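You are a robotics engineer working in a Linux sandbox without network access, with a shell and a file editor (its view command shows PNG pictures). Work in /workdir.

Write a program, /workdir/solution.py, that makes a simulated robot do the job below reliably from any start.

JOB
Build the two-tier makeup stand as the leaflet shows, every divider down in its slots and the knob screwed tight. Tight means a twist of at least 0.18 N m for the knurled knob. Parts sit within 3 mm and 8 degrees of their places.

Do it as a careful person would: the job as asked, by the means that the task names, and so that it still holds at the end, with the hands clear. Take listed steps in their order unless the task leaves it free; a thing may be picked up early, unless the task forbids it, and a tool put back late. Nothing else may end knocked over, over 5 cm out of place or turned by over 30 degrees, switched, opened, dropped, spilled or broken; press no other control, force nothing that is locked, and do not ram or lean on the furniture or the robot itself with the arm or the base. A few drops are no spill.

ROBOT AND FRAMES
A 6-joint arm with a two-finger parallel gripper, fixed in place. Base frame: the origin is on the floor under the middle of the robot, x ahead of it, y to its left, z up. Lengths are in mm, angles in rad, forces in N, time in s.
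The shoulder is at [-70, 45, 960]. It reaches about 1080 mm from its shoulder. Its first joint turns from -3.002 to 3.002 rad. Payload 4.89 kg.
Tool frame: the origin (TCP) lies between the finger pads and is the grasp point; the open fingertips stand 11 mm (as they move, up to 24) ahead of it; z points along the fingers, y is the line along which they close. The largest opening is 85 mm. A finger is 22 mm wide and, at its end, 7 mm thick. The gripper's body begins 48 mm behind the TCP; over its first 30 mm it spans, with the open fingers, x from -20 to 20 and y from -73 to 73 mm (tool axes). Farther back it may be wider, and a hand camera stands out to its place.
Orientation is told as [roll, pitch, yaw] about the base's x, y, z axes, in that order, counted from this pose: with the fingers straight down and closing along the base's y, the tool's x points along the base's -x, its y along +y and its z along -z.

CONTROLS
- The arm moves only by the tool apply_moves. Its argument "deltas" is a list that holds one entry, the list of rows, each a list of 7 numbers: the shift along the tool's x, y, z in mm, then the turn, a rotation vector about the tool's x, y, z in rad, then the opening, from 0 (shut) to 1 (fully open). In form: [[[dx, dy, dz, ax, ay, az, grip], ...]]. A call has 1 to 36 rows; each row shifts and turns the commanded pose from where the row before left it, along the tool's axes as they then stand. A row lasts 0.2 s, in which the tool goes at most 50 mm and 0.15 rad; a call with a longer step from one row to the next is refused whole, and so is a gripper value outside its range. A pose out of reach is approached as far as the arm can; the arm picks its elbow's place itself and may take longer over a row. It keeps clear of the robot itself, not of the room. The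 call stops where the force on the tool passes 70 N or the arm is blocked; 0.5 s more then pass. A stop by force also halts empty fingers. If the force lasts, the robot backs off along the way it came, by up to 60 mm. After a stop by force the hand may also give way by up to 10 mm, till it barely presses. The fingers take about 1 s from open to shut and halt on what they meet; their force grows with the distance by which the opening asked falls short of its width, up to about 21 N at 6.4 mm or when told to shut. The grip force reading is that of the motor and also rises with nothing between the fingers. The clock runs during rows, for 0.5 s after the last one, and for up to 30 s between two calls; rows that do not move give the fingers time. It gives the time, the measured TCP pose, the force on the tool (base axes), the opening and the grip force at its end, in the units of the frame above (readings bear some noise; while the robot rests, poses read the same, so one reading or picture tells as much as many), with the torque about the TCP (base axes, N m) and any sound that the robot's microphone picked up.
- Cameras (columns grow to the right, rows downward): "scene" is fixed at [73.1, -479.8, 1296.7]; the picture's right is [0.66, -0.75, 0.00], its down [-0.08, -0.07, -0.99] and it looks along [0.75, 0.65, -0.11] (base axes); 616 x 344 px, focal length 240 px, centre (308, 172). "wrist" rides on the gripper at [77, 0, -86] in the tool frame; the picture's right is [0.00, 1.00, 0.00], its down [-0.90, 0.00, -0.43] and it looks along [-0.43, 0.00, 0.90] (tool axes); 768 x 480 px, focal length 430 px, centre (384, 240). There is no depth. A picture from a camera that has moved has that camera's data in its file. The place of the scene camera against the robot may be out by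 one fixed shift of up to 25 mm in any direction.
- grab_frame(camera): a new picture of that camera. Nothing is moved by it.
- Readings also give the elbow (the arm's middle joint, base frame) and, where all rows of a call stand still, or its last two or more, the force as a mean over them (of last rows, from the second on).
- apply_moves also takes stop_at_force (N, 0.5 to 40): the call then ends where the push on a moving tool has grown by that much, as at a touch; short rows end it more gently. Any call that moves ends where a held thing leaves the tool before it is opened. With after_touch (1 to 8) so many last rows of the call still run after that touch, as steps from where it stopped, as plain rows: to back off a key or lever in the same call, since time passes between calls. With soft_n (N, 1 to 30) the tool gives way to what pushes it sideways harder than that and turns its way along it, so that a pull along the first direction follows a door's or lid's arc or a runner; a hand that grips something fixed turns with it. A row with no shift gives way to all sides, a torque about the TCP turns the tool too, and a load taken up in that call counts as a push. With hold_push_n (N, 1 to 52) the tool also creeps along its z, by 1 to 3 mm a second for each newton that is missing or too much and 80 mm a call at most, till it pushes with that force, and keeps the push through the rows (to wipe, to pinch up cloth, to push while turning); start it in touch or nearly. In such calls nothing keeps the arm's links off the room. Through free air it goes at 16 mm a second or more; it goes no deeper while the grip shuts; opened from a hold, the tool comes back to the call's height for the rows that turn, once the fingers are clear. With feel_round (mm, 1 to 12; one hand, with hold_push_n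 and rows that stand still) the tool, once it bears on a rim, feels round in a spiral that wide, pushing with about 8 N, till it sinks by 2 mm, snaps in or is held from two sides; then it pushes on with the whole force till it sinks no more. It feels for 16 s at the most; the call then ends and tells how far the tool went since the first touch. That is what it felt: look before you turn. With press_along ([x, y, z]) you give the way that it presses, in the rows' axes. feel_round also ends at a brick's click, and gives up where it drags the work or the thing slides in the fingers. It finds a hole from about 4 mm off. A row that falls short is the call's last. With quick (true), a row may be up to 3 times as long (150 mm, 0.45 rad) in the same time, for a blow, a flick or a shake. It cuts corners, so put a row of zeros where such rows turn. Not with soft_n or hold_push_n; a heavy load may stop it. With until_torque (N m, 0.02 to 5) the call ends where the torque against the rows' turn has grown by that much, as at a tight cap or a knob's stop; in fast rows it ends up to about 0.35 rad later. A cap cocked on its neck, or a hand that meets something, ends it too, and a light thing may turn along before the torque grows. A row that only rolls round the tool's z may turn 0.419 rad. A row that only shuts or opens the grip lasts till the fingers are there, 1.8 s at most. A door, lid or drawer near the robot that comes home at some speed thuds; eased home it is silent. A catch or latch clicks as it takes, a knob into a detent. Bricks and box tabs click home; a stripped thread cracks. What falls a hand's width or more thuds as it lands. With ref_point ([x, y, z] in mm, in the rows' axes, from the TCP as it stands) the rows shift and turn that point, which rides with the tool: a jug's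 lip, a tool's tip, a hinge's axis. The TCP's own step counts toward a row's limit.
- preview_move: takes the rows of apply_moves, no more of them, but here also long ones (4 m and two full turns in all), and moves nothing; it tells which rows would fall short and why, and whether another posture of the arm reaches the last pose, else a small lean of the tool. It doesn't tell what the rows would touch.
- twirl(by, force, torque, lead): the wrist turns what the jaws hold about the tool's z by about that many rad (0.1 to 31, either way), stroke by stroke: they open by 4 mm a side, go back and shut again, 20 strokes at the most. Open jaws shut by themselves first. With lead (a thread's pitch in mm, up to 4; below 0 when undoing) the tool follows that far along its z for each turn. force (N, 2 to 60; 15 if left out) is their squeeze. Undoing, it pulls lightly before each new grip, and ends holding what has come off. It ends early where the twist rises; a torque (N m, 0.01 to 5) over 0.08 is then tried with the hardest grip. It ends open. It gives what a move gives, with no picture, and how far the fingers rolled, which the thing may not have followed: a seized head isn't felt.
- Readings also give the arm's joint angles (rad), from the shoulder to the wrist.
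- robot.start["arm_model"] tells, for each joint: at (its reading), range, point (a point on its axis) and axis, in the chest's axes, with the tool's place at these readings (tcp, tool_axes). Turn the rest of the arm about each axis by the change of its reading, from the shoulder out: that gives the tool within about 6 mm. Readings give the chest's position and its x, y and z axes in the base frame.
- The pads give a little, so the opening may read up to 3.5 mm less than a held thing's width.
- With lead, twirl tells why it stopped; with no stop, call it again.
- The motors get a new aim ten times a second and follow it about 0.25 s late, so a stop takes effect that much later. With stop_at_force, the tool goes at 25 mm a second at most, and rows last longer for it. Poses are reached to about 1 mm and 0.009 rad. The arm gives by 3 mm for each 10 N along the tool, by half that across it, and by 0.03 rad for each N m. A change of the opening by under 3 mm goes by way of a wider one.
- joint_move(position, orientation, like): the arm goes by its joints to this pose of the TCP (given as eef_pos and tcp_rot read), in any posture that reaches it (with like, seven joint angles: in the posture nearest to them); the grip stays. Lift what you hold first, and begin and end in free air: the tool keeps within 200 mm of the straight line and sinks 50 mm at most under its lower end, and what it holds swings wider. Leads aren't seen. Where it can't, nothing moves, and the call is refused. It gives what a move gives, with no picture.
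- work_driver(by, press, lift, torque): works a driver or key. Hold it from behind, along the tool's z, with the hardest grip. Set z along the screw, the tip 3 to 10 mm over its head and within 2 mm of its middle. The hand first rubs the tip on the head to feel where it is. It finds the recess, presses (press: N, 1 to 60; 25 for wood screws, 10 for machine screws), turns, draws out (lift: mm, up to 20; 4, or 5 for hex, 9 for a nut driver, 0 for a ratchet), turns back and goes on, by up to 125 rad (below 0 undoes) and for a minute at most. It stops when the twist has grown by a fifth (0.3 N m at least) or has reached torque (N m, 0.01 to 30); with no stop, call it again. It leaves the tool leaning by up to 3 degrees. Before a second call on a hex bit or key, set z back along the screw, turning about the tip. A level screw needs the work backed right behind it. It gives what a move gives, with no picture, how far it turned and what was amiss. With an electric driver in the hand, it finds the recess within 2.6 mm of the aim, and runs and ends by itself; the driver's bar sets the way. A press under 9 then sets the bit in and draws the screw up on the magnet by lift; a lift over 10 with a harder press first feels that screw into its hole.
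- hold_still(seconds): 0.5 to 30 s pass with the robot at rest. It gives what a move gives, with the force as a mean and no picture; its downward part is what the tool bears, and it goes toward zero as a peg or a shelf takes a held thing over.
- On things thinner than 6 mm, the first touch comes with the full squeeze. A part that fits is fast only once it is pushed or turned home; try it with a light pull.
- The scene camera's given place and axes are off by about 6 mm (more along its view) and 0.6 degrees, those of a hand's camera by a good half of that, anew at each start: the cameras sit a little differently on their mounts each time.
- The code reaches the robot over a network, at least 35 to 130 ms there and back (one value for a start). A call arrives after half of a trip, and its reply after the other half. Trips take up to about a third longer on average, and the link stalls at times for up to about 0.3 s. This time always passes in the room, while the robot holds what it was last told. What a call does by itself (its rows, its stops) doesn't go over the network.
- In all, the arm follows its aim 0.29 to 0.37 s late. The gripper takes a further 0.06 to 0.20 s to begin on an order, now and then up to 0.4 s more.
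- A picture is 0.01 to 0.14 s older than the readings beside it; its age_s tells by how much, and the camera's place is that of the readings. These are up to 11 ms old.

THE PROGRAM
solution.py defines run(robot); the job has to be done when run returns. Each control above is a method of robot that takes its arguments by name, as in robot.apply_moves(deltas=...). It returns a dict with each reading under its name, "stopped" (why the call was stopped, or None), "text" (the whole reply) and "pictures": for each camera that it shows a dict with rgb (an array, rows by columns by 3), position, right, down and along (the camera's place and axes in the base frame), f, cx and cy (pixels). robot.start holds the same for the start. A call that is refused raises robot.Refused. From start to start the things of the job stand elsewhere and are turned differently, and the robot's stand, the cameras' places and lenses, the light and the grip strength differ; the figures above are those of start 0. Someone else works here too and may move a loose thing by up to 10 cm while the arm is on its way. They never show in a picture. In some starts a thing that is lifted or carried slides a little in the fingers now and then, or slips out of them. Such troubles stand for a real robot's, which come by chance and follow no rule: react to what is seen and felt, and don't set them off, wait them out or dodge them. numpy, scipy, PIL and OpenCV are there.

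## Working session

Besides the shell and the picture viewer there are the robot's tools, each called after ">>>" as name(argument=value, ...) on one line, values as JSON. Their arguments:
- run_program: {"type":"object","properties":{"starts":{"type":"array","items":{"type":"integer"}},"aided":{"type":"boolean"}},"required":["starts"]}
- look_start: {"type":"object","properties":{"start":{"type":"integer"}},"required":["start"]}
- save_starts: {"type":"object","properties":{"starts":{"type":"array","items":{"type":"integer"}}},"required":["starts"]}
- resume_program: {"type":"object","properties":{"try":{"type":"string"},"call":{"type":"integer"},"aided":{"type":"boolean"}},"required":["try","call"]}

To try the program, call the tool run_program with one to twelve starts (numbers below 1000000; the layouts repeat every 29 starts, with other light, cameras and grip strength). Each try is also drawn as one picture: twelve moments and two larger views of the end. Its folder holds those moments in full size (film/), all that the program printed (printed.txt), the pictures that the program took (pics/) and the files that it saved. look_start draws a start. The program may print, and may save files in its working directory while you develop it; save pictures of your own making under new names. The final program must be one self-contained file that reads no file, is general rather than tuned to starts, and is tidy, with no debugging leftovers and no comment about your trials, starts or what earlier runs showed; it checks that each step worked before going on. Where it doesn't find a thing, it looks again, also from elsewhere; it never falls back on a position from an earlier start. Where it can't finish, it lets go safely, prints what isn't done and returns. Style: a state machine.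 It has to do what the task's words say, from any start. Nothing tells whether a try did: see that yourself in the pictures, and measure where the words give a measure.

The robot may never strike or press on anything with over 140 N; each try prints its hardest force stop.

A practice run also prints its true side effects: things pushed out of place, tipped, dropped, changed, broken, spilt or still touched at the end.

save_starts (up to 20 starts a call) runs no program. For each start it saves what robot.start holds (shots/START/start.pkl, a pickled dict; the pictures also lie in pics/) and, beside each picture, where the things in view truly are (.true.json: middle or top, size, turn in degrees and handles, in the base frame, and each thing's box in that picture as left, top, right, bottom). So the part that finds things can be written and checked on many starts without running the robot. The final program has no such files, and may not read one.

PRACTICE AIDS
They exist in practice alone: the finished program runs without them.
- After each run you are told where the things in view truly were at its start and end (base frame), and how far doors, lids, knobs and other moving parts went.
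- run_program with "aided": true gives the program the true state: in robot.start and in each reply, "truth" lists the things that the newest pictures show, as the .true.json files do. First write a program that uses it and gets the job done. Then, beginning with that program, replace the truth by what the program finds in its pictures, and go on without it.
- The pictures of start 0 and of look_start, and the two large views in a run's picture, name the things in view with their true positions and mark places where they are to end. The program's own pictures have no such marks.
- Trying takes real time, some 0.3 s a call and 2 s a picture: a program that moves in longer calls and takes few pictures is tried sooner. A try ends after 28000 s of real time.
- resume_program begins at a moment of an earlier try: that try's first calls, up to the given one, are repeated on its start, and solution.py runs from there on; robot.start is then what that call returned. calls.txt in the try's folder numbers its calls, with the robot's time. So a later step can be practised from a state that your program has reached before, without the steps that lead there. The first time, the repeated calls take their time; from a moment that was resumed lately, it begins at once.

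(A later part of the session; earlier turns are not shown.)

```bash
cd /workdir && cat src/a_geometry.py src/b_arm.py src/c_parts.py
```

```text
"""Builds the two-tier makeup stand of the leaflet and screws its knob tight.

The program is a state machine (class Job). It finds every part with the wrist
camera, which it first calibrates on the rim of the stand's base, and fits the
parts in the leaflet's order. Lengths are in mm, angles in rad, forces in N.
A pose is a 4 x 4 matrix in the robot's base frame.
"""
import itertools
from collections import Counter
from dataclasses import dataclass

import cv2
import numpy as np
from scipy.ndimage import gaussian_filter1d
from scipy.optimize import minimize
from scipy.spatial import cKDTree
from scipy.spatial.transform import Rotation

# ------------------------------------------------------------------ geometry

UP = np.array([0.0, 0.0, 1.0])
QUARTER = np.pi / 2
FINGERS_DOWN = np.diag([-1.0, 1.0, -1.0])


def frame(position=(0, 0, 0), axes=np.eye(3)):
    pose = np.eye(4)
    pose[:3, :3], pose[:3, 3] = axes, position
    return pose


def turn(vector):
    return Rotation.from_rotvec(vector).as_matrix()


def turn_between(start, goal):
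    """The rotation vector, in the axes of start, that leads to goal."""
    return Rotation.from_matrix(start[:3, :3].T @ goal[:3, :3]).as_rotvec()


def upright(position, yaw=0.0):
    return frame(position, turn(yaw * UP))


def spun(pose, angle):
    """The pose, turned about its own z axis."""
    return pose @ upright((0, 0, 0), angle)


def shifted(pose, shift):
    return frame(pose[:3, 3] + shift, pose[:3, :3])


def turned(pose, vector, about):
    rotation = turn(vector)
    return frame(about + rotation @ (pose[:3, 3] - about), rotation @ pose[:3, :3])


def apply(pose, points):
    return np.asarray(points, float) @ pose[:3, :3].T + pose[:3, 3]


def inverse(pose):
    return frame(-pose[:3, :3].T @ pose[:3, 3], pose[:3, :3].T)


def unit(vector):
    return vector / np.linalg.norm(vector)


def direction(angle):
    return np.array([np.cos(angle), np.sin(angle), 0.0])


def wrap(angle, period=2 * np.pi):
    return (angle + period / 2) % period - period / 2


def yaw_of(pose):
    return np.arctan2(pose[1, 0], pose[0, 0])


def gap(first, second):
    """The level distance between two points."""
    return np.hypot(first[0] - second[0], first[1] - second[1])


def attitude(heading, lean=0.0, roll=0.0):
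    """Tool axes: the camera faces the heading, and the fingers lean toward it."""
    return Rotation.from_euler('xyz', [roll, -lean, heading]).as_matrix() @ FINGERS_DOWN


def heading_lean_roll(pose):
    roll, pitch, yaw = Rotation.from_matrix(pose[:3, :3] @ FINGERS_DOWN).as_euler('xyz')
    return yaw, -pitch, roll


# ----------------------------------------------------------------------- arm

FULL_OPENING = 85.0
CAMERA = frame([77.0, 0.0, -86.7], turn([0, -0.445, 0]) @ turn(QUARTER * UP))
ARM_LENGTH, WRIST_SIDE, WRIST_LINK, HAND_LENGTH = 817.0, 134.0, 100.0, 242.0
WRIST_RADIUS = 62.0
WRIST_RANGE = 2.9
MOST_ROWS = 36
TOUCH, BEARING = 6.0, 2.0   # the forces that stop a move, and that show the tool to rest on something
FAST = 4.0                  # a pull that no loose part withstands
GIVE = 0.45                 # mm for each N that the tool pushes down


def fingertip(opening):
    """How far the fingertips stand ahead of the TCP."""
    return np.sqrt(57.5 ** 2 - (opening / 2 - 5.6) ** 2) - 33.0


class Arm:
    """Moves the tool to absolute poses by keeping track of the commanded pose (aim)."""

    def __init__(self, robot):
        self.robot = robot
        self.reading = robot.start
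        self.aim = self.pose
        self.grip = FULL_OPENING
        first_joint = robot.start['arm_model']['point'][0]
        self.shoulder = np.add(robot.start['chest position'], first_joint)

    @property
    def pose(self):
        roll, pitch, yaw = self.reading['tcp_rot']
        return frame(self.reading['eef_pos'], attitude(yaw, -pitch, roll))

    @property
    def opening(self):
        return self.reading['opening']

    @property
    def force(self):
        return np.array(self.reading.get('mean force', self.reading['ft_force']))

    def bearing(self, point):
        return np.arctan2(point[1] - self.shoulder[1], point[0] - self.shoulder[0])

    def around(self, bearing, radius, z):
        return self.shoulder * [1, 1, 0] + radius * direction(bearing) + z * UP

    def wrist_joints(self, pose):
        """Where the wrist's three joints are at a pose, from the hand to the forearm."""
        along = pose[:3, 2]
        wrist = pose[:3, 3] - HAND_LENGTH * along
        radius = max(gap(wrist, self.shoulder), WRIST_SIDE + 1)
        side = direction(self.bearing(wrist) - np.arcsin(WRIST_SIDE / radius) + QUARTER)
        return np.cumsum([wrist, -WRIST_LINK * unit(np.cross(along, side)), -WRIST_SIDE * side], 0)

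    def posture(self, pose):
        """The reach that is left at a pose, and the last joint's angle there."""
        wrist, middle, forearm_end = self.wrist_joints(pose)
        link = wrist - middle
        twist = np.arctan2(link @ pose[:3, 1], np.cross(link, pose[:3, 2]) @ pose[:3, 1])
        return ARM_LENGTH - np.linalg.norm(forearm_end - self.shoulder), twist

    def reaches(self, pose, margin=8.0):
        spare, twist = self.posture(pose)
        return spare > margin and abs(twist) < WRIST_RANGE

    def within_reach(self, pose):
        """The pose, drawn toward the robot as far as it has to be."""
        for _ in range(100):
            if self.posture(pose)[0] > 4:
                break
            pose = shifted(pose, -5 * direction(self.bearing(pose[:3, 3])))
        return pose

    def viewpoint(self, target, distance, heading=0.0, lean=0.0, aside=0.0):
        """A pose within reach for a look at the target. The heading counts from the target's bearing."""
        bearing = self.bearing(target)
        axes = attitude(bearing + heading, lean)
        pose = frame(target + axes @ ([0, aside, 0] - apply(CAMERA, distance * UP)), axes)
        for _ in range(12):
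            if self.posture(pose)[0] > 10:
                break
            pose = turned(pose, -0.05 * direction(bearing + QUARTER), target)
        return self.within_reach(pose)

    def correct(self, pose):
        """Draws the aim toward a measured pose. The arm moves in small steps, so a small difference counts in part."""
        shift, rotation = (pose - self.aim)[:3, 3], turn_between(self.aim, pose)
        if np.linalg.norm(shift) < 2 and np.linalg.norm(rotation) < 0.015:
            pose = frame(self.aim[:3, 3] + 0.4 * shift, self.aim[:3, :3] @ turn(0.2 * rotation))
        self.aim = pose

    def follow(self, path, rest=0, guard=None):
        """Runs one row to each pose of the path, then rows of rest; tells whether it got to the end.

        guard stops the move at that rise of the force.
        """
        path = [self.aim] + list(path)
        path += path[-1:] * rest
        options = {'stop_at_force': guard} if guard else {}
        for start in range(0, len(path) - 1, MOST_ROWS):
            part = path[start:start + MOST_ROWS + 1]
            rows = [[*apply(inverse(a), b[:3, 3]), *turn_between(a, b), self.grip / FULL_OPENING]
                    for a, b in zip(part, part[1:])]
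            self.reading = self.robot.apply_moves(deltas=[np.array(rows).tolist()], **options)
            if self.reading['stopped'] or np.linalg.norm(self.pose[:3, 3] - part[-1][:3, 3]) > 20:
                self.aim = self.stopping_place(part)
                return False
        self.aim = path[-1]
        return True

    def stopping_place(self, path):
        """The commanded pose after a move that ended early."""
        here = self.pose[:3, 3]
        start, way = path[0][:3, 3], path[-1][:3, 3] - path[0][:3, 3]
        on_line = start + way * ((here - start) @ way) / max(way @ way, 1e-9)
        straight = np.linalg.norm(turn_between(path[0], path[-1])) < 0.03
        if straight and np.linalg.norm(on_line - here) < 3:
            return frame(on_line, path[-1][:3, :3])
        return self.pose

    def line(self, goal, step=30.0, **options):
        """Moves straight to the goal, by at most step in a row."""
        way, rotation = goal[:3, 3] - self.aim[:3, 3], turn_between(self.aim, goal)
        count = int(np.ceil(max(1, np.linalg.norm(way) / step, np.linalg.norm(rotation) / 0.13)))
        shares = np.arange(1, count + 1) / count
        return self.follow([frame(self.aim[:3, 3] + s * way, self.aim[:3, :3] @ turn(s * rotation))
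                            for s in shares], **options)

    def rise(self, height, step=30.0, **options):
        return self.line(shifted(self.aim, height * UP), step, **options)

    def feel(self, depth):
        """Lowers the tool by depth in short steps, giving way sideways; tells whether nothing bore it up."""
        count = int(np.ceil(depth / 1.5))
        for _ in range(count):
            give = np.clip(0.1 * self.force, -0.4, 0.4) * [1, 1, 0]
            self.line(shifted(self.aim, give - depth / count * UP), rest=3)
            if self.force[2] > BEARING:
                return False
        return True

    def sink(self, depth, step=4.0):
        """Lowers the tool by depth, past whatever only brushes it; tells whether it got there."""
        floor = self.aim[2, 3] - depth
        for _ in range(10):
            if self.aim[2, 3] < floor + 0.1 or self.rise(floor - self.aim[2, 3], step, guard=TOUCH):
                return True
            if not self.feel(min(self.aim[2, 3] - floor, 4.5)):
                break
        return False

    def ease(self):
        """Takes the push off what the tool bears on."""
        self.rise(GIVE * max(self.force[2], 0.0))

    def tug(self):
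        """Pulls lightly upward; tells whether what the tool holds is fast."""
        for _ in range(7):
            self.rise(1.2, rest=3)
            if self.force[2] < -FAST:
                self.rise(GIVE * (self.force[2] + 1))
                return True
        return False

    def travel(self, goal, height):
        """Goes round the robot to the goal, with the TCP at least at this height on the way."""
        def polar(pose):
            position = pose[:3, 3]
            heading, lean, roll = heading_lean_roll(pose)
            bearing, twist = self.bearing(position), self.posture(pose)[1]
            ahead = wrap(heading - bearing + twist) - twist
            return np.array([bearing, gap(position, self.shoulder), position[2], ahead, lean, roll])

        def placed(bearing, radius, z, ahead, lean, roll):
            return self.within_reach(frame(self.around(bearing, radius, z), attitude(bearing + ahead, lean, roll)))

        stops = np.array([polar(self.aim)] * 2 + [polar(goal)] * 2)
        stops[1:3, 2] = np.maximum(stops[1:3, 2], height)
        path = []
        for a, b in zip(stops, stops[1:]):
            change = np.abs(b - a)
            length = np.linalg.norm([change[0] * max(a[1], b[1]), change[1], change[2]])
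            angle = np.linalg.norm([b[0] + b[3] - a[0] - a[3], change[4], change[5]])
            count = int(np.ceil(max(length / 32, angle / 0.12) - 1e-6))
            path += [placed(*(a + (b - a) * (i + 1) / count)) for i in range(count)]
            path += path[-1:] * (count > 0)
        return self.follow(path or [goal])

    def open(self, opening):
        """Sets the opening (0 shuts the grip) and waits for the fingers."""
        self.grip = opening
        self.follow([self.aim])

    def twirl(self, **options):
        """Turns what is between the fingers stroke by stroke; gives the reason why it stopped."""
        self.reading = self.robot.twirl(**options)
        self.aim, self.grip = self.pose, self.opening
        return self.reading['stopped'] or ''


# --------------------------------------------------------------------- parts
# A part's own frame has its origin in the middle of its underside.

TABLE = 740.0
RACK_FLOOR, RACK_PITCH = TABLE + 6, 36.0
FLOORS = np.array([TABLE, TABLE + 16, TABLE + 82])  # on which a part may lie: the table and the two trays
POST_TOP, STUD_TOP = TABLE + 125, TABLE + 142
SLOT_END = 11.0     # from the stand's axis to a divider's inner end


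def circle(radius, z, first=0.0, last=2 * np.pi, count=49):
    angles = np.linspace(first, last, count)
    return np.c_[radius * np.cos(angles), radius * np.sin(angles), np.full(count, z)]


def cylinder(radius, bottom, top):
    return np.r_[circle(radius, bottom)[1:], circle(radius, top)[1:]]


def box(xs, ys, zs):
    return np.array(list(itertools.product(xs, ys, zs)), float)


def plate(length, height, thickness=4.0, corner=3.0):
    """A standing plate with rounded corners."""
    x, z = circle(corner, 0, 0.01, 2 * np.pi - 0.01, 24)[:, :2].T
    x, z = x + np.sign(x) * (length / 2 - corner), z + np.sign(z) * (height / 2 - corner)
    return np.array([[a, y, b + height / 2] for a, b in zip(x, z) for y in (-thickness / 2, thickness / 2)])


def edge(line, spacing):
    """Cuts a line into short pieces. Seen from above, an edge has its brighter side on the left."""
    line = np.asarray(line, float)
    along = np.r_[0, np.cumsum(np.linalg.norm(np.diff(line, axis=0), axis=1))]
    stops = np.linspace(0, along[-1], max(int(along[-1] / spacing), 1) + 1)
    points = np.array([np.interp(stops, along, line[:, i]) for i in range(3)]).T
    return np.stack([points[:-1], points[1:]], 1)


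def fourfold(*edges):
    return np.concatenate([apply(upright((0, 0, 0), k * QUARTER), e) for k in range(4) for e in edges])


def rib_edges(first, last, z):
    return fourfold(*[edge([(a, y, z), (b, y, z)], 1.0) for a, b, y in (
        (first, last, 2.6), (last, first, 6.1), (last, first, -2.6), (first, last, -6.1))])


def hub_edges(z):
    return fourfold(edge(circle(19, z, 0.2, QUARTER - 0.2), 1.5),
                    edge([(6.3, 5, z), (6.3, -5, z)], 1.5),
                    edge([(12, 2.35, z), (18, 2.35, z)], 1.5),
                    edge([(18, -2.35, z), (12, -2.35, z)], 1.5))


def leaning(pose):
    """The poses in which a divider may stand in a slot of its rack, which has some play."""
    return [pose @ turned(np.eye(4), [lean, 0, 0], 10 * UP) for lean in (0, 0.12, -0.12)]


@dataclass
class Grip:
    """How a part is taken."""
    width: float            # between the fingers
    opening: float          # on the way to it
    low: float              # the height on the part of the fingertips
    high: float             # the height of the top of what they hold
    angle: float = 0.0      # from the part's x axis to the hand's heading


@dataclass(eq=False)
class Kind:
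    """What all parts of one sort have in common."""
    name: str
    colour: str
    body: np.ndarray            # the corners of its convex hull
    seat: float                 # the height of its underside in the finished stand
    period: float = 0.0         # the turn after which it looks the same (0: round)
    grip: Grip = None
    rim: np.ndarray = None      # edges on its top that stand for its outline
    marks: np.ndarray = None    # further edges on its top
    reversible: bool = True     # whether it is the same upside down

    @property
    def radius(self):
        return self.body[:, 0].max()

    @property
    def height(self):
        return self.body[:, 2].max()

    @property
    def middle(self):
        return self.height / 2 * UP

    def heights(self, pose):
        return apply(pose, self.body)[:, 2]

    def turns(self):
        """The turns about its axis that change nothing; of a round part, a choice of them."""
        return np.arange(0, 6.28, self.period or np.pi / 8)

    def resting(self, place, axes):
        """The pose with these axes in which the part rests on a floor, with its middle over this place on it."""
        return frame(place - (axes @ self.middle) * [1, 1, 0] - (self.body @ axes[2]).min() * UP, axes)

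    def plainest(self, pose):
        """The pose of the same outline in which the part's top is highest and a round part's x axis is level."""
        if self.reversible and pose[2, 2] < 0:
            pose = pose @ turned(np.eye(4), [np.pi, 0, 0], self.middle)
        return pose if self in DIVIDERS else spun(pose, np.arctan2(-pose[2, 0], pose[2, 1]))

    def disorder(self, up):
        """How far the part is from standing upright (0), when this direction of its own points up."""
        return 1 - (abs(up[2]) if self.reversible else up[2]) + 0.3 * abs(up[1]) * (self in DIVIDERS)


BASE = Kind('base', 'white', cylinder(97.1, 4, 32), TABLE, QUARTER, None,
            edge(circle(97.1, 31.9, count=181), 3.4), rib_edges(86, 92, 29))
TIER = Kind('upper tier', 'white', cylinder(75.1, 0, 18), TABLE + 78, QUARTER, Grip(21, 42, 5.3, 16),
            edge(circle(75.1, 17.9, count=181), 2.7), rib_edges(64, 70, 15), reversible=False)
TALL_HUB = Kind('tall hub', 'brass', cylinder(19, 0, 62), TABLE + 16, QUARTER,
                Grip(38, 58, 43, 62, QUARTER / 2), marks=hub_edges(62))
SHORT_HUB = Kind('short hub', 'brass', cylinder(19, 0, 30), TABLE + 94, QUARTER,
                 Grip(38, 58, 8, 30, QUARTER / 2), marks=hub_edges(30))
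TALL_DIVIDER = Kind('tall divider', 'teal', plate(82, 60), TABLE + 16, np.pi, Grip(4, 22, 39, 60))
SHORT_DIVIDER = Kind('short divider', 'pink', plate(60, 40), TABLE + 82, np.pi, Grip(4, 22, 18, 40))
DISC = Kind('top disc', 'white', np.r_[cylinder(25, 1, 8), cylinder(24, 0, 9)], TABLE + 124,
            grip=Grip(50, 70, 0.4, 9))
KNOB = Kind('knob', 'brass', np.r_[cylinder(15, 8, 22), cylinder(12.3, 8, 25), cylinder(9, 0, 8)], TABLE + 133,
            grip=Grip(30, 50, 5, 22), reversible=False)

POST = np.r_[box((-6, 6), (-6, 6), (16, 121)), box((-3.5, 3.5), (-3.5, 3.5), (121, 142))]
RACKS = {TALL_DIVIDER: box((-30, 30), (-78, 78), (-6, 12)), SHORT_DIVIDER: box((-22, 22), (-78, 78), (-6, 12))}
DIVIDERS = {TALL_DIVIDER: (TALL_HUB, BASE), SHORT_DIVIDER: (SHORT_HUB, TIER)}   # and what holds their ends
LEAFLET = [TALL_HUB, *[TALL_DIVIDER] * 4, TIER, SHORT_HUB, *[SHORT_DIVIDER] * 4, DISC, KNOB]
```

```bash
cd /workdir && cat src/z_dev.py && ls tries 2>/dev/null | tail -15; ls -d */ ; ls -d */* | tail -20
```

```text
# ---- development wrapper (not part of the final file)
import time, traceback, pickle, os, sys
np.set_printoptions(precision=2, suppress=True, linewidth=200)
_LOG = open('log.txt', 'w')
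_T0 = time.time()
_LIMITS = [1100, 2700]
_S = dict(clock=0.0, truth=[], pics=0, job=None)
def log(*a): print('%6.1f' % _S['clock'], *a, file=_LOG, flush=True)
def P(p): return 'None' if p is None else '[%.1f %.1f %.1f y%.1f]' % (*p[:3, 3], np.degrees(yaw_of(p)))
_NAMES = {'base': 'stand base', 'knob': 'knurled knob'}
def truth_near(kind, pose):
    c = apply(pose, kind.height / 2 * UP)
    ts = [t for t in _S['truth'] if t['name'] == _NAMES.get(kind.name, kind.name)]
    if not ts: return ''
    t = min(ts, key=lambda t: np.linalg.norm(np.array(t['centre']) - c))
    d = c - t['centre']
    if kind is BASE: d[2] = 0
    return 'err(%.1f %.1f %.1f y%.1f t%s)' % (*d, np.degrees(wrap(yaw_of(pose) - np.radians(t['yaw']), kind.period)) if kind.period else 0, t.get('tilt'))
class Spy:
    def __init__(s, robot): s._r = robot; s.start = robot.start; s.Refused = robot.Refused; s.n = 0
    def __getattr__(s, name):
        f = getattr(s._r, name)
        def call(**kw):
            if s.n > _LIMITS[0] or time.time() - _T0 > _LIMITS[1]: raise RuntimeError('watchdog')
            r = f(**kw); s.n += 1; _S['n'] = s.n
            _S['clock'] = r.get('clock', _S['clock'])
            if name == 'grab_frame':
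                _S['truth'] = r.get('truth', []); _S['pics'] += 1
            elif name == 'twirl': log('   #%d twirl' % s.n, r['eef_pos'], r.get('fingers rolled'), r['stopped'])
            elif r.get('stopped'): log('   #%d stop' % s.n, r['eef_pos'], r['ft_force'], r['stopped'][:60])
            for l in r['text'].split('\n'):
                if 'sound' in l or 'hear' in l: log('   #%d' % s.n, l)
            return r
        return call
def wrapm(cls, name, after):
    f = getattr(cls, name)
    def g(self, *a, **k):
        r = f(self, *a, **k); after(self, r, *a, **k); return r
    g.__name__ = name; setattr(cls, name, g)
def _state(name):
    f = getattr(Job, name)
    def g(self):
        log('#%d p%d' % (_S.get('n', 0), _S['pics']), name.upper(), self.kind.name if self.scene.loose() else '', 'w%.1f' % self.arm.opening,
            'under %.1f' % self.underside() if self.held is not None else '', 'F', self.arm.force)
        pickle.dump(dict(state=name, mount=self.mount, base=self.scene.base, fitted=[(k.name, p) for k, p in self.scene.fitted],
             seen={k.name: v for k, v in self.scene.seen.items()}, racks={k.name: v for k, v in self.scene.racks.items()}, table=np.packbits(self.scene.table),
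             bearings=self.bearings, aim=self.arm.aim, armgrip=self.arm.grip, n=_S.get('n', 0), pics=_S['pics'], opening=self.arm.opening,
             own={k: v for k, v in vars(self).items() if k in ('pose', 'grip', 'held', 'slot', 'angle', 'drop', 'misses', 'astray', 'width', 'rest')}), _STATES); _STATES.flush()
        return f(self)
    g.__name__ = name; setattr(Job, name, g)
_STATES = open('states.pkl', 'wb')
for _n in 'survey calibrate_camera locate choose_grip grasp lift carry search retrieve set_down dropped find_stand align insert withdraw release start_thread tighten inspect finish'.split():
    if hasattr(Job, _n): _state(_n)
wrapm(View, 'fit', lambda s, r, kind, pose, *a, **k: log('      p%d fit' % _S['pics'], kind.name, P(r[0]), 'share %.2f' % r[1], 'd', (r[0] - pose)[:3, 3], '%.1f' % np.degrees(wrap(yaw_of(r[0]) - yaw_of(pose))), truth_near(kind, r[0])))
wrapm(Scene, 'sightings', lambda s, r, view, kind, hidden: r and log('      p%d see' % _S['pics'], kind.name, [('%.2f' % sc, P(ps[0]), truth_near(kind, ps[0])) for sc, ps in {'%.2f' % x[0]: x for x in r}.values()]))
wrapm(Job, 'choose_grip', lambda s, r: s.grip is None or log('   grip lean %.2f slot' % heading_lean_roll(s.grip)[1], s.slot))
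wrapm(Job, 'measure_hold', lambda s, r: log('   held', (s.held - inverse(s.grip))[:3, 3], turn_between(s.held, inverse(s.grip))))
_look = Job.look
def _lk(self):
    aim = self.arm.aim; v = _look(self)
    if self.held is not None: log('      p%d held' % _S['pics'], truth_near(self.kind, v.tool @ self.held), 'tool-aim', (v.tool - aim)[:3, 3], 1000 * turn_between(aim, v.tool))
    return v
Job.look = _lk
wrapm(Arm, 'feel', lambda s, r, depth: log('      feel %.1f' % depth, r, 'aim z %.1f' % s.aim[2, 3], s.force, s.reading['moment']))
wrapm(Arm, 'tug', lambda s, r: log('   tug', r, 'aim z %.1f' % s.aim[2, 3], s.force))
def PP(kind, p): return 'None' if p is None else 'mid[%.1f %.1f %.1f] up[%.2f %.2f %.2f] low %.1f ' % (*apply(p, kind.middle), *p[2, :3], kind.heights(p).min()) + truth_near(kind, p)
_fs, _fe = fit_silhouettes, fit_edges
def fit_silhouettes(views, evidence, kind, place):
    r = _fs(views, evidence, kind, place); log('   p%d silhouette' % _S['pics'], place[:2], PP(kind, r)); return r
def fit_edges(sights, kind, pose, *a, **k):
    r = _fe(sights, kind, pose, *a, **k)
    if sys._getframe(1).f_code.co_name == 'confirm': log('      p%d edges' % _S['pics'], len(sights), kind.name, PP(kind, r[0]), 'share %.2f' % r[1], 'dz %.1f' % np.abs(kind.heights(r[0]) - kind.heights(pose)).max())
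    return r
wrapm(Planner, 'retrieval', lambda s, r, kind, pose: log('   plan', r and ('width %.0f' % r[0], np.array(heading_lean_roll(pose @ r[1])), np.array(heading_lean_roll(r[2])), PP(kind, r[2] @ inverse(r[1])))))
_cal = calibrate
def calibrate(views, bases):
    r = _cal(views, bases); log('   mount', r[0][:3, 3], 1000 * turn_between(np.eye(4), r[0]), 'share %.2f' % r[2]); return r
wrapm(Job, 'give_up', lambda s, r, reason: log('GAVE UP', reason))
def run(robot):
    t = time.time()
    try:
        Job(Spy(robot)).run()
    except Exception:
        log('CRASH', traceback.format_exc())
    log('END real %.0f cpu %.0f pics %d' % (time.time() - t, time.process_time(), _S['pics']))
wrapm(Scene, 'measure_stray', lambda s, r, views, kind, place: log('      p%d edges 3' % _S['pics'], kind.name, 'mid' if r is None else PP(kind, r), 'STRAY'))
pics/
runs/
shots/
src/
start0/
tmp/
tmp/t33.py
tmp/t34.py
tmp/t35.py
tmp/t36.py
tmp/t37.py
tmp/t38.py
tmp/t4.py
tmp/t5.py
tmp/t6.py
tmp/t7.py
tmp/t8.py
tmp/t9.py
tmp/tab.py
tmp/test1.py
tmp/tl.sh
tmp/v20.py
tmp/v21.py
tmp/v22.py
tmp/vis.py
tmp/wr.png
```

```bash
cd /workdir && cat src/d_vision.py
```

```text
# -------------------------------------------------------------------- vision

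UNSEEN = 0.45   # what a hidden pixel counts for in a match


def first(items):
    return items[0]


def finger_blocks(opening):
    """Convex blocks that make up both fingers, in the tool's frame."""
    y, z = opening / 2, fingertip(opening)
    pad = box((-11, 11), (y, y + 7.5), (z - 38, z))
    backing = np.r_[box((-8, 8), (y + 7, y + 10), (z - 8,)), box((-8, 8), (y + 7, y + 16), (z - 22, z - 40))]
    inner_link = np.r_[box((-19.5, 19.5), (y + 0.5, y + 14), (z - 50, z - 37)), box((-19.5, 19.5), (6, 19), (-84,))]
    outer_link = np.r_[box((-14, 14), (y + 8, y + 20), (z - 38, z - 50)),
                       box((-14, 14), (y + 24, y + 32), (z - 50, z - 66)),
                       box((-14, 14), (38, 68), (-90,))]
    return [block * [1, side, 1] for side in (1, -1) for block in (pad, backing, inner_link, outer_link)]


def grown(mask, margin):
    return cv2.dilate(np.uint8(mask), cv2.getStructuringElement(cv2.MORPH_ELLIPSE, (2 * margin + 1,) * 2)) > 0


def closed(mask, size):
    return cv2.morphologyEx(np.uint8(mask), cv2.MORPH_CLOSE, np.ones((size, size), np.uint8)) > 0


def depth_in(mask):
    """How far each pixel lies inside a mask."""
    return cv2.distanceTransform(np.uint8(mask), cv2.DIST_L2, 3)


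def largest_patch(mask):
    count, labels, stats, _ = cv2.connectedComponentsWithStats(np.uint8(mask))
    return labels == 1 + stats[1:, cv2.CC_STAT_AREA].argmax() if count > 1 else mask


def sample(image, pixels):
    pixels = np.asarray(pixels, np.float32)
    return cv2.remap(image, pixels[..., 0], pixels[..., 1], cv2.INTER_CUBIC, borderMode=cv2.BORDER_REPLICATE)


def robust_solve(misses, values, scale):
    """Least squares that pay little heed to misses beyond scale, and hold the values near 0 +- 1."""
    for _ in range(8):
        miss = misses(values)
        slopes = np.array([misses(values + 1e-4 * step) - miss for step in np.eye(len(values))]).T / 1e-4
        weighted = slopes.T / (1 + (miss / scale) ** 2) / (3 * scale) ** 2
        values = values - np.linalg.solve(weighted @ slopes + np.eye(len(values)), weighted @ miss + values)
    return values


class View:
    """One picture of the wrist camera, and ways to find parts in it."""

    def __init__(self, picture, mount, opening):
        axes = np.array([picture['right'], picture['down'], picture['along']]).T
        self.given = frame(picture['position'], Rotation.from_matrix(axes).as_matrix())
        self.tool = self.given @ inverse(CAMERA)
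        self.camera = self.given @ mount
        self.focal = picture['f']
        self.middle = np.array([picture['cx'], picture['cy']]) - 0.5
        self.size = picture['rgb'].shape[:2]
        self.fingers = self.cover([apply(self.tool, block) for block in finger_blocks(opening)], 3)
        self.tints, self.masks = self.sort_colours(np.asarray(picture['rgb'], np.float32))

    def sort_colours(self, rgb):
        """For each colour of the parts, a tint that is high on them and a mask of them."""
        smooth = cv2.GaussianBlur(rgb, (0, 0), 0.8)
        most, least = smooth.max(2), smooth.min(2)
        grey = (least > 0.72 * most) & (most > 35) & (most < 140) & ~self.fingers
        table = np.median(smooth[grey], 0) if grey.mean() > 0.03 else np.full(3, 80.0)
        balance = np.float32(table.mean() / table)
        red, green, blue = cv2.split(rgb * balance)
        tints = {'white': (rgb * balance).min(2), 'brass': red - blue, 'teal': green - red, 'pink': red - green}
        red, green, blue = cv2.split(smooth * balance)
        most, least = (smooth * balance).max(2), (smooth * balance).min(2)
        golden = (red > green) & (green > 0.5 * red) & (blue < 0.4 * red) & (red - blue > 10)
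        gleaming = (red > 225) & (green > 0.82 * red) & (blue < 0.7 * red)
        dim = grown(golden, 10) & (red > green) & (red < table.mean()) & (red - blue > 4)
        return tints, {'table': grey,
                       'white': (least > 0.7 * most) & (least > 1.6 * table.mean()),
                       'brass': (grown(golden | gleaming, 2) | dim) & (blue < 0.74 * red),
                       'teal': (red < 0.72 * green) & (blue > 0.6 * green) & (green - red > 12),
                       'pink': (green < 0.8 * red) & (blue > 0.95 * green) & (red - green > 18)}

    def project(self, points, camera=None):
        camera = self.camera if camera is None else camera
        seen = (np.asarray(points) - camera[:3, 3]) @ camera[:3, :3]
        return self.middle + self.focal * seen[..., :2] / np.maximum(seen[..., 2:], 5.0)

    def on_level(self, pixels, z):
        """The points at this height that pixels show."""
        rays = (pixels - self.middle) / self.focal @ self.camera[:3, :2].T + self.camera[:3, 2]
        return self.camera[:3, 3] + rays * (z - self.camera[2, 3]) / np.minimum(rays[..., 2:], -0.05)

    def cover(self, solids, margin=0, corner=(0, 0), size=None):
        """The pixels that convex solids cover, in the picture or in a window of it."""
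        canvas = np.zeros(size or self.size, np.uint8)
        for solid in solids:
            pixels = np.clip(self.project(solid) - corner, -4000, 4000)
            cv2.fillConvexPoly(canvas, cv2.convexHull(np.int32(pixels * 16)), 1, shift=4)
        return grown(canvas, margin)

    def shows(self, pixels, hidden):
        column, row = np.rint(pixels).astype(int).T
        inside = (column > 3) & (column < self.size[1] - 4) & (row > 3) & (row < self.size[0] - 4)
        return inside & ~hidden[row * inside, column * inside]

    # Rough places, by silhouettes.

    def evidence(self, colours, closing, hidden):
        """How much each pixel speaks for lying on a part, and for lying beside it."""
        mask = closed(np.any([self.masks[colour] for colour in colours], 0) & ~hidden, closing)
        return [np.where(hidden, UNSEEN, layer).astype(np.float32) for layer in (mask, ~mask & ~self.masks['white'])]

    def match(self, solids, pose, reach, evidence):
        """Slides the silhouette of solids over the picture. Gives the best score (1 at most) and its pose."""
        placed = [apply(pose, solid) for solid in solids]
        pixels = self.project(np.concatenate(placed))
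        if np.ptp(pixels, axis=0).max() > 900:
            return 0.0, pose
        corner = np.floor(pixels.min(0)).astype(int) - 12
        width, height = np.ceil(pixels.max(0)).astype(int) + 13 - corner
        inside = self.cover(placed, 0, corner, (height, width))
        slack = 1 + min(int(depth_in(inside).max() / 30), 8)
        beside = grown(inside, slack + 3) & ~grown(inside, slack)
        score = -1.0
        for layer, shape in zip(evidence, (inside, beside)):
            window = cv2.warpAffine(layer, np.c_[np.eye(2), reach - corner], (width + 2 * reach, height + 2 * reach),
                                    flags=cv2.INTER_NEAREST, borderValue=UNSEEN)
            score = score + cv2.matchTemplate(window, np.float32(shape / shape.sum()), cv2.TM_CCORR)
        _, best, _, place = cv2.minMaxLoc(score)
        middle = np.concatenate(placed).mean(0)
        return best, shifted(pose, self.on_level(self.project(middle) + place - reach, middle[2]) - middle)

    def sightings(self, colours, solids, z, yaws, hidden):
        """Matches a shape that stands at height z to the patches of its colours: (score, pose) for each."""
        corners = np.concatenate(solids)
        level = z + corners[:, 2].mean()
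        span = np.ptp(corners, axis=0).max() * self.focal / max(self.camera[2, 3] - level, 100.0)
        evidence = self.evidence(colours, 2 * int(span / 24 * (len(yaws) == 1)) + 1, hidden)
        mask = cv2.resize(np.float32(evidence[0] > UNSEEN), None, fx=0.25, fy=0.25, interpolation=cv2.INTER_AREA)
        near, far = (cv2.GaussianBlur(mask, (0, 0), span * share / 4, borderType=cv2.BORDER_CONSTANT)
                     for share in (0.25, 0.5))
        patchiness, found = near - far, []
        refinements = [[np.eye(4)]] * 2
        if len(yaws) > 1:
            turns = [[upright((0, 0, 0), step * k) for k in range(-2, 3)] for step in (0.06, 0.02, 0.007)]
            refinements = turns[:2] + [[frame((0, RACK_PITCH * k, 0)) for k in range(-2, 3)]] + turns[1:]
        for _ in range(8):
            _, strength, _, spot = cv2.minMaxLoc(patchiness)
            if strength < 0.015:
                break
            cv2.circle(patchiness, spot, int(span / 6) + 1, 0.0, -1)
            place = self.on_level(4.0 * np.array(spot) + 1.5, level) * [1, 1, 0] + z * UP
            score, pose = max((self.match(solids, upright(place, yaw), int(span / 2), evidence) for yaw in yaws),
                              key=first)
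            for changes in refinements if score > 0.2 else ():
                score, pose = max((self.match(solids, pose @ change, 12, evidence) for change in changes), key=first)
            found.append((score, pose))
        return found

    # Exact places, by edges.

    def outline(self, kind, pose):
        """The edges by which a part stands out in this view, in the part's frame."""
        if kind.rim is not None:
            eye = apply(inverse(pose), self.camera[:3, 3])
            return kind.rim[kind.rim[:, 0, :2] @ eye[:2] < 1.05 * kind.radius ** 2]
        pixels = np.float32(self.project(apply(pose, kind.body)))
        hull = cv2.convexHull(pixels, clockwise=True, returnPoints=False)[:, 0]
        return edge(kind.body[np.r_[hull, hull[0]]], 1.0)

    def across(self, pieces):
        """The pixels in the middle of pieces of edge, and the normals toward their darker side."""
        ends = self.project(pieces)
        along = ends[:, 1] - ends[:, 0]
        return ends.mean(1), along[:, ::-1] * [-1, 1] / np.maximum(np.linalg.norm(along, axis=1, keepdims=True), 1e-6)

    def find_edges(self, colour, pieces, reach, hidden):
        """Looks for each piece of edge within reach pixels to either side of it.

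        Gives the pixels found, the normals there, and which pieces were in view and were found.
        """
        middle, normal = self.across(pieces)
        steps = np.arange(-reach - 2, reach + 2.01, 0.25)
        profile = sample(self.tints[colour], middle[:, None] + normal[:, None] * steps[:, None])
        fall = -4 * gaussian_filter1d(profile, 3, axis=1, order=1, mode='nearest')
        peaks = (fall[:, 8:-8] >= fall[:, 7:-9]) & (fall[:, 8:-8] > fall[:, 9:-7])
        merit = peaks * fall[:, 8:-8] * (1 - 0.5 * (steps[8:-8] / reach) ** 2)
        best = merit.argmax(1) + 8
        before, peak, after = (fall[np.arange(len(best)), best + k] for k in (-1, 0, 1))
        offset = steps[best] + 0.125 * (before - after) / np.minimum(before - 2 * peak + after, -1e-6)
        pixels = middle + normal * np.clip(offset, -reach, reach)[:, None]
        visible = self.shows(middle, hidden)
        return pixels, normal, visible, visible & (merit.max(1) > 2.5) & self.shows(pixels, hidden)

    def clearest(self, colour, pieces, poses, hidden):
        """The one of the poses at which these pieces of edge show the most contrast."""
        def contrast(pose):
            middle, normal = self.across(apply(pose, pieces))
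            inner, outer = sample(self.tints[colour], [middle - 1.5 * normal, middle + 1.5 * normal])
            return np.sum(np.clip(inner - outer, -40, 40) * self.shows(middle, hidden))
        return max(poses, key=contrast)

    def edges(self, kind, pose):
        outline = self.outline(kind, pose)
        return outline if kind.marks is None else np.r_[outline, kind.marks]

    def fit(self, kind, pose, doubt, hidden, reaches=(5, 3, 2), marks=True):
        return fit_edges([(self, hidden)], kind, pose, doubt, reaches, marks)

    def measure(self, kind, pose, hidden):
        """Fits a standing part whose place is known to some mm and, unless it is a divider, whose turn is not."""
        if kind.period == QUARTER:
            pose = self.fit(kind, pose, (4, 4, 0, 0, 0, 0), hidden, (8, 4), marks=False)[0]
            turns = [spun(pose, angle) for angle in np.arange(-QUARTER / 2, QUARTER / 2, 0.012)]
            pose = self.clearest(kind.colour, kind.marks, turns, hidden)
        fits = [self.fit(kind, start, (3, 3, 0, 0, 0, 0.05 * bool(kind.period)), hidden)
                for start in (leaning(pose) if kind in DIVIDERS else [pose])]
        return max(fits, key=lambda fit: fit[1] - 2 * abs(fit[0][2, 1]))


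def fit_edges(sights, kind, pose, doubt, reaches=(5, 3, 2), marks=True):
    """Moves a part's model onto its edges. Gives the pose and the share of its edges that fit.

    A sight is a view and its hidden pixels. doubt says how far the pose may be out: three
    shifts, and three turns about a point near the part's top, in the part's axes.
    """
    doubt, pivot = np.asarray(doubt, float), (kind.height - 10) * UP
    free = np.flatnonzero(doubt)

    def moved(values):
        change = np.zeros(6)
        change[free] = values * doubt[free]
        return pose @ turned(frame(change[:3]), change[3:], pivot + change[:3])

    def misses(values):
        trial = moved(values)
        return np.concatenate([((view.project(apply(trial, points)) - pixels) * normal).sum(1)
                               for view, points, pixels, normal in matches])

    best = np.zeros(len(free))
    for reach in reaches:
        matches, expected = [], 0
        for view, hidden in sights:
            pieces = (view.edges if marks and reach < 5 else view.outline)(kind, moved(best))
            pixels, normal, visible, found = view.find_edges(kind.colour, apply(moved(best), pieces), reach, hidden)
            matches.append((view, pieces.mean(1)[found], pixels[found], normal[found]))
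            expected += max(visible.sum(), 0.2 * len(pieces))
        if len(misses(best)) < 12:
            return pose, 0.0
        best = robust_solve(misses, best, max(reach / 5, 0.4))
    return moved(best), np.sum(np.abs(misses(best)) < 1.2) / expected


def fit_resting(sights, kind, pose):
    """Fits a part that lies anyhow; if it is about level on a floor, takes it to be exactly so.

    Gives a merit, which is about the share of its edges that fit, and the pose.
    """
    doubt = np.array([2, 2, 2, 0.05, 0.05, 0.05 * (kind in DIVIDERS)])
    pose, share = fit_edges(sights, kind, pose, doubt, marks=False)
    pose = kind.plainest(pose)
    up = np.sign(pose[2, :3]) * (np.abs(pose[2, :3]) > np.cos(0.09))    # its axis that is about upright, if any
    level = turned(pose, np.cross(pose[:3, :3] @ up, UP), apply(pose, kind.middle))
    drop = min(np.r_[FLOORS, [RACK_FLOOR] * (kind in DIVIDERS)] - kind.heights(level).min(), key=abs)
    if up.any() and abs(drop) < 2.5:
        doubt *= np.r_[up == 0, up != 0]
        pose = fit_edges(sights, kind, shifted(level, drop * UP), doubt, (3, 2), marks=False)[0]
    return share - 0.25 * (abs(drop) > 2.5) + 0.1 * (up[2] > 0), pose


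def fit_silhouettes(views, evidence, kind, place):
    """The rough pose of a part that lies anyhow near a place.

    evidence tells for each view how much its pixels speak for (above 0) or against showing the part.
    """
    halves = [cv2.resize(layer, None, fx=0.5, fy=0.5, interpolation=cv2.INTER_AREA) for layer in evidence]

    def cost(pose):
        corners, total = apply(pose, kind.body), 0.0
        for view, half in zip(views, halves):
            hull = cv2.convexHull(np.int32(np.clip(8 * view.project(corners) - 4, -30000, 30000)))
            total += half[cv2.fillConvexPoly(np.zeros(half.shape, np.uint8), hull, 1, shift=4).view(bool)].sum()
        hovering = min(np.abs(FLOORS - corners[:, 2].min()).min(), 3.0)
        return -total * (1 - 0.015 * hovering)

    def on_table(pose):
        return shifted(pose, max(TABLE - kind.heights(pose).min(), 0) * UP)

    def improved(pose, scale, trials):
        def moved(values):
            return on_table(shifted(turned(pose, 0.035 * values[3:], apply(pose, kind.middle)), values[:3]))
        options = {'initial_simplex': scale * np.r_[np.zeros((1, 6)), np.eye(6)], 'maxfev': trials}
        return moved(minimize(lambda values: cost(moved(values)), np.zeros(6), method='Nelder-Mead', options=options).x)

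    steps = np.arange(-60, 61, 4.0)
    points = (place * [1, 1, 0] + box(steps, steps, TABLE + 64 + steps)).reshape(len(steps), -1, 3)
    votes = sum(sample(cv2.GaussianBlur(np.maximum(half, 0), (0, 0), kind.radius / 2), view.project(points) / 2)
                for view, half in zip(views, halves))
    middle = points.reshape(-1, 3)[votes.argmax()]
    angles = box(np.arange(0, 3.1, np.pi / 6) if kind in DIVIDERS else [0], np.arange(0, 3.2, np.pi / 6),
                 np.arange(0, 6.2, np.pi / 8))
    poses = [on_table(frame(middle - axes @ kind.middle, axes))
             for axes in Rotation.from_euler('zyz', angles).as_matrix()]
    poses = sorted(poses, key=cost)[:len(poses) // 3:len(poses) // 100]
    for count, scale, trials in ((30, 8.0, 50), (8, 4.0, 150), (3, 2.0, 250)):
        poses = sorted([improved(pose, scale, trials) for pose in poses[:count]], key=cost)
    return poses[0]


def calibrate(views, bases):
    """Finds how the camera sits on its mount from views of the base and its rough pose in each.

    Gives the mount, the base's pose and the least share of the rim that fits in any view.
    """
    doubt = np.array([5, 5, 5, 0.01, 0.01, 0.01, 20, 20, 0.1])
    start = upright(np.r_[np.mean([base[:2, 3] for base in bases], 0), TABLE])

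    def unpack(values):
        change = values * doubt
        return frame(change[:3], turn(change[3:6])), shifted(start, change[6:])

    def misses(values):
        trial_mount, trial_base = unpack(values)
        return [((view.project(apply(trial_base, points), view.given @ trial_mount) - pixels) * normal).sum(1)
                for view, (points, pixels, normal, _) in zip(views, seen)]

    best = np.zeros(9)
    for reach, scale in ((2, 5.0), (4, 1.0), (2, 0.4)):
        seen = []
        for view, base in zip(views, bases):
            pieces = view.outline(BASE, base)
            pixels, normal, visible, found = view.find_edges('white', apply(base, pieces), reach, view.fingers)
            seen.append((pieces.mean(1)[found], pixels[found], normal[found], max(visible.sum(), 30)))
        best = robust_solve(lambda values: np.concatenate(misses(values)), best, scale)
        mount, base = unpack(best)
        bases = [base] * len(views)
        for view in views:
            view.camera = view.given @ mount
    return mount, base, min(np.sum(np.abs(miss) < 1.8) / item[3] for miss, item in zip(misses(best), seen))
```

```bash
cd /workdir && ls runs | tail -14; d=$(ls -d runs/*025*84* | head -1); echo $d; ls $d | head; grep -n "DROPPED" $d/log.txt | head
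```

```text
024_start47
024_start48
025_start107
025_start43
025_start44
025_start47
025_start50
025_start52
025_start54
025_start56
025_start57
025_start59
025_start61
025_start84
runs/025_start84
calls.txt
film
film.png
log.txt
pics
printed.txt
solution.py
states.pkl
162: 231.0 #139 p43 DROPPED tall divider w0.0 under 816.2 F [ 1.  -0.2 -0.7]
```

```bash
cd /workdir && sed -n 145,235p runs/025_start84/log.txt | cut -c1-200
```

```text
 213.1       p39 fit base [429.7 566.5 740.0 y-44.1] share 0.97 d [ 0.14 -0.21  0.  ] -0.0 err(-0.3 0.5 0.0 y-0.1 t0)
 213.1       p39 edges 1 tall divider mid[466.0 605.0 786.0] up[-0.00 0.00 1.00] low 756.0 err(-0.0 -0.0 -0.0 y0.3 t0) share 0.90 dz 0.1
 213.1 #128 p39 LOCATE tall divider w85.5  F [ 1.2  0.2 -0.2]
 217.6       p40 see tall divider [('0.81', '[340.0 752.3 746.0 y80.8]', 'err(1.0 0.3 -0.0 y-0.2 t0)')]
 217.6       p40 fit tall divider [339.6 751.9 746.0 y80.6] share 0.76 d [-0.4  -0.31  0.  ] 0.0 err(0.6 -0.1 -0.0 y-0.4 t0)
 217.6       p40 fit tall divider [339.9 753.2 746.0 y80.9] share 0.25 d [ 1.11  0.74 -0.12] 0.3 err(4.5 0.6 -0.3 y-0.1 t0)
 217.6       p40 fit tall divider [343.3 751.5 746.3 y80.9] share 0.42 d [ 2.12 -0.6   0.26] 0.3 err(0.8 0.0 0.1 y-0.1 t0)
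 217.6       p40 fit tall divider [304.0 757.8 746.0 y80.5] share 0.76 d [-0.53 -0.32  0.  ] -0.1 err(-0.0 0.8 -0.0 y-0.5 t0)
 217.6       p40 fit tall divider [306.7 760.9 745.7 y81.1] share 0.33 d [ 3.39  2.57 -0.35] 0.4 err(6.2 3.3 -0.5 y0.1 t0)
 217.6       p40 fit tall divider [306.2 757.5 746.1 y80.7] share 0.37 d [ 0.53 -0.44  0.07] 0.1 err(-1.3 1.1 -0.1 y-0.3 t0)
 217.6 #130 p40 CHOOSE_GRIP tall divider w85.5  F [-0.1 -0.7 -0.3]
 217.6    grip lean -0.00 slot 2
 217.6 #130 p40 GRASP tall divider w85.5  F [-0.1 -0.7 -0.3]
 221.8       p41 fit tall divider [303.8 757.7 746.0 y80.7] share 0.98 d [-0.19 -0.12  0.  ] 0.2 err(-0.2 0.7 -0.0 y-0.3 t0)
 225.4       p42 fit tall divider [303.8 757.8 746.0 y80.7] share 0.97 d [0.03 0.07 0.  ] -0.0 err(-0.2 0.8 -0.0 y-0.3 t0)
 228.3    held [-0.34  0.06 -0.41] [-0.  0. -0.]
 228.3 #138 p43 LIFT tall divider w4.4 under 746.2 F [ 0.02  0.24 -0.01]
 231.0 #139 p43 DROPPED tall divider w0.0 under 816.2 F [ 1.  -0.2 -0.7]
 231.0 #139 p43 SEARCH tall divider w0.0  F [ 1.  -0.2 -0.7]
 233.3       p44 fit base [429.6 566.3 740.0 y-43.7] share 0.99 d [-0.15 -0.22  0.  ] 0.3 err(-0.4 0.3 0.0 y0.3 t0)
 246.4    p47 silhouette [303.15 772.14] mid[301.3 758.8 772.2] up[0.06 -0.10 0.99] low 740.0 err(0.3 0.8 -3.8 y0.7 t7)
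 246.4       p47 edges 3 tall divider mid[300.4 758.0 775.7] up[-0.00 -0.09 1.00] low 745.6 err(-0.6 -0.0 -0.3 y0.3 t7) STRAY
 246.4 #147 p47 CHOOSE_GRIP tall divider w85.0  F [ 0.3  0.9 -0.6]
 246.4    grip lean -0.00 slot 2
 246.4 #147 p47 GRASP tall divider w85.0  F [ 0.3  0.9 -0.6]
 253.4       p48 fit tall divider [303.0 757.7 745.8 y81.2] share 0.48 d [-0.17  0.2  -0.02] -0.0 err(-0.8 0.2 -0.3 y0.2 t7)
 257.1       p49 fit tall divider [303.1 757.5 745.8 y80.8] share 0.67 d [ 0.16 -0.14  0.02] -0.4 err(-0.6 0.0 -0.3 y-0.2 t7)
 259.9    held [ 0.16  5.81 -1.25] [-0. -0. -0.]
 259.9 #155 p50 LIFT tall divider w3.9 under 746.2 F [0.41 0.16 0.12]
 262.6 #156 p50 CARRY tall divider w3.9 under 816.2 F [ 0.9  0.  -0.5]
 266.1 #157 p50 ALIGN tall divider w3.9 under 902.0 F [-0.1  0.5 -0.6]
 266.1       p51 held err(-4.0 -4.3 0.5 y-0.2 t0) tool-aim [-0.21  1.25  0.5 ] [-1.67 -1.99  0.27]
 266.1       p51 fit base [429.5 566.3 740.0 y-44.1] share 0.86 d [-0.1  -0.03  0.  ] -0.4 err(-0.5 0.3 0.0 y-0.1 t0)
 270.9       p52 held err(-3.7 -3.8 5.3 y-0.3 t0) tool-aim [-0.12  0.51  0.29] [-0.99 -1.79 -6.09]
 272.1       p53 held err(-4.4 -3.8 5.3 y-0.3 t0) tool-aim [ 0.27 -0.    0.18] [-1.1  -1.53 -4.68]
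 272.1 #163 p53 INSERT tall divider w3.9 under 828.2 F [-0.4 -1.1 -0.8]
 274.8    #164 stop [395.8, 607.4, 886.0] [-0.1, 0.4, 1.3] stopped in row 8: the force on the tool changed by as much a
 276.3       feel 2.9 False aim z 884.6 [-0.53  0.04  4.08] [-0.11, -0.05, 0.0]
 276.3 #165 p53 WITHDRAW tall divider w3.9 under 822.4 F [-0.53  0.04  4.08]
 281.0 #166 p53 CARRY tall divider w3.9 under 902.0 F [ 0.3 -0.2 -0.5]
 282.1 #167 p53 ALIGN tall divider w3.9 under 902.0 F [-0.6 -0.4  0.3]
 282.1       p54 held err(-4.3 -3.4 6.2 y0.2 t0) tool-aim [ 0.33 -0.11 -0.8 ] [-1.17 -1.88  2.68]
 282.1       p54 fit base [429.7 566.2 740.0 y-44.0] share 0.88 d [ 0.24 -0.03  0.  ] 0.1 err(-0.3 0.2 0.0 y-0.0 t0)
 286.9       p55 held err(-4.0 -4.0 5.4 y0.2 t0) tool-aim [ 0.42 -0.6   1.37] [-0.39 -1.55  4.32]
 286.9 #171 p55 INSERT tall divider w3.9 under 828.5 F [-1.2 -0.4  0.4]
 291.0       feel 7.5 False aim z 881.7 [-0.72 -0.23  6.38] [-0.21, -0.12, 0.0]
 291.0 #173 p55 WITHDRAW tall divider w3.9 under 819.5 F [-0.72 -0.23  6.38]
 295.9 #174 p55 CARRY tall divider w3.9 under 902.0 F [-0.2  1.4 -0.1]
 297.0 #175 p55 ALIGN tall divider w3.9 under 902.0 F [ 0.5  0.3 -0.6]
 297.0       p56 held err(-3.9 -3.9 6.1 y0.2 t0) tool-aim [-1.03 -0.1   0.09] [-1.27 -1.83  4.38]
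 297.0       p56 fit base [429.6 566.2 740.0 y-44.2] share 0.91 d [-0.11 -0.    0.  ] -0.2 err(-0.4 0.2 0.0 y-0.2 t0)
 301.8       p57 held err(-3.8 -4.1 5.2 y0.2 t0) tool-aim [0.12 0.67 0.2 ] [-0.8  -1.88  2.05]
 302.9       p58 held err(-4.4 -3.9 5.4 y0.2 t0) tool-aim [0.4  0.22 0.3 ] [-0.79 -1.23  1.44]
 302.9 #181 p58 INSERT tall divider w3.9 under 828.2 F [-0.3  0.8  0.2]
 306.9       feel 7.5 False aim z 881.6 [-1.43 -0.03  7.97] [-0.2, -0.15, -0.02]
 306.9 #183 p58 WITHDRAW tall divider w3.9 under 819.5 F [-1.43 -0.03  7.97]
 311.8 #184 p58 CARRY tall divider w3.9 under 902.0 F [ 0.1  0.  -0.1]
 312.9 #185 p58 ALIGN tall divider w3.9 under 902.0 F [-1.  -0.3  0.7]
 312.9       p59 held err(-3.9 -3.8 5.9 y0.2 t0) tool-aim [ 0.15 -1.   -0.08] [-0.73 -2.21  1.72]
 312.9       p59 fit base [430.1 566.4 740.0 y-44.2] share 0.88 d [0.51 0.19 0.  ] 0.0 err(0.1 0.4 0.0 y-0.2 t0)
 317.8       p60 held err(-4.9 -4.2 6.1 y0.2 t0) tool-aim [-0.32  0.48 -0.92] [-0.98 -1.69  2.06]
 317.8 #189 p60 INSERT tall divider w3.9 under 827.6 F [0.3 1.  0.3]
 321.6       feel 7.5 False aim z 881.6 [-1.01  0.05  6.11] [-0.19, -0.14, -0.02]
 321.6 #191 p60 WITHDRAW tall divider w3.9 under 819.5 F [-1.01  0.05  6.11]
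 326.5 #192 p60 CARRY tall divider w3.9 under 902.0 F [-0.2 -0.1 -0.4]
 327.6 #193 p60 ALIGN tall divider w3.9 under 902.0 F [-0.2 -0.9 -0.4]
 327.6       p61 held err(-4.4 -4.0 5.6 y-0.3 t0) tool-aim [-0.65  0.09  0.59] [-0.65  0.74 -6.23]
 327.6       p61 fit base [429.7 566.4 740.0 y-44.2] share 0.89 d [-0.42 -0.04  0.  ] -0.0 err(-0.3 0.4 0.0 y-0.2 t0)
 332.4       p62 held err(-4.6 -3.6 5.9 y-0.3 t0) tool-aim [ 1.54 -0.54  0.92] [ 0.06  0.34 -7.18]
 333.5       p63 held err(-4.1 -3.8 5.9 y-0.3 t0) tool-aim [0.13 0.16 0.51] [-0.5   0.8  -5.39]
 333.5 #199 p63 INSERT tall divider w3.9 under 828.6 F [-1.1 -0.3  0.5]
 336.3    #200 stop [393.9, 607.1, 885.8] [0.4, -0.5, 1.1] stopped in row 8: the force on the tool changed by as much a
 338.0       feel 2.6 False aim z 884.5 [-0.31 -0.04  2.5 ] [-0.03, -0.09, -0.01]
 338.0 #201 p63 WITHDRAW tall divider w3.9 under 822.3 F [-0.31 -0.04  2.5 ]
 342.9 #202 p63 CARRY tall divider w3.9 under 902.0 F [ 0.8 -0.1  0.3]
 344.1 #203 p63 ALIGN tall divider w3.9 under 902.0 F [ 0.9 -0.3  0. ]
 344.1       p64 held err(-3.8 -3.4 5.9 y0.2 t0) tool-aim [-0.33 -0.11 -0.1 ] [-0.38  0.7   2.08]
 344.1       p64 fit base [429.8 566.4 740.0 y-44.1] share 0.90 d [ 0.14 -0.03  0.  ] 0.1 err(-0.2 0.4 0.0 y-0.1 t0)
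 348.9       p65 held err(-4.2 -3.5 5.7 y0.2 t0) tool-aim [-0.76 -0.13  0.67] [-0.29  0.99  4.23]
 350.0       p66 held err(-4.6 -3.9 5.5 y0.2 t0) tool-aim [0.25 0.31 0.2 ] [-0.43  0.79  3.12]
 351.1       p67 held err(-4.6 -4.1 5.7 y0.2 t0) tool-aim [-0.12  0.29  0.33] [-0.08  0.53  2.64]
 351.1 #211 p67 INSERT tall divider w3.9 under 828.5 F [-0.4 -0.2  0. ]
 355.1       feel 7.5 False aim z 881.6 [-1.51  0.06  7.7 ] [-0.22, -0.12, -0.04]
 355.1 #213 p67 WITHDRAW tall divider w3.9 under 819.5 F [-1.51  0.06  7.7 ]
 360.0 #214 p67 CARRY tall divider w3.9 under 902.0 F [-0.2 -0.1  0.3]
 361.1 #215 p67 ALIGN tall divider w3.9 under 902.0 F [ 0.8  0.3 -0.5]
 361.1       p68 held err(-4.4 -3.6 6.0 y-0.3 t0) tool-aim [-1.16  0.73 -0.  ] [-0.61  0.68 -4.95]
 361.1       p68 fit base [429.7 566.7 740.0 y-44.1] share 0.87 d [-0.13  0.32  0.  ] -0.0 err(-0.3 0.7 0.0 y-0.1 t0)
 366.0       p69 held err(-3.8 -3.3 5.1 y-0.3 t0) tool-aim [ 0.49 -0.3   1.08] [-0.6   0.92 -5.09]
 366.0 #219 p69 INSERT tall divider w3.9 under 828.4 F [ 0.1  0.2 -1.3]
 370.0       feel 7.5 False aim z 881.6 [-1.01  0.15  6.15] [-0.12, -0.08, -0.06]
```

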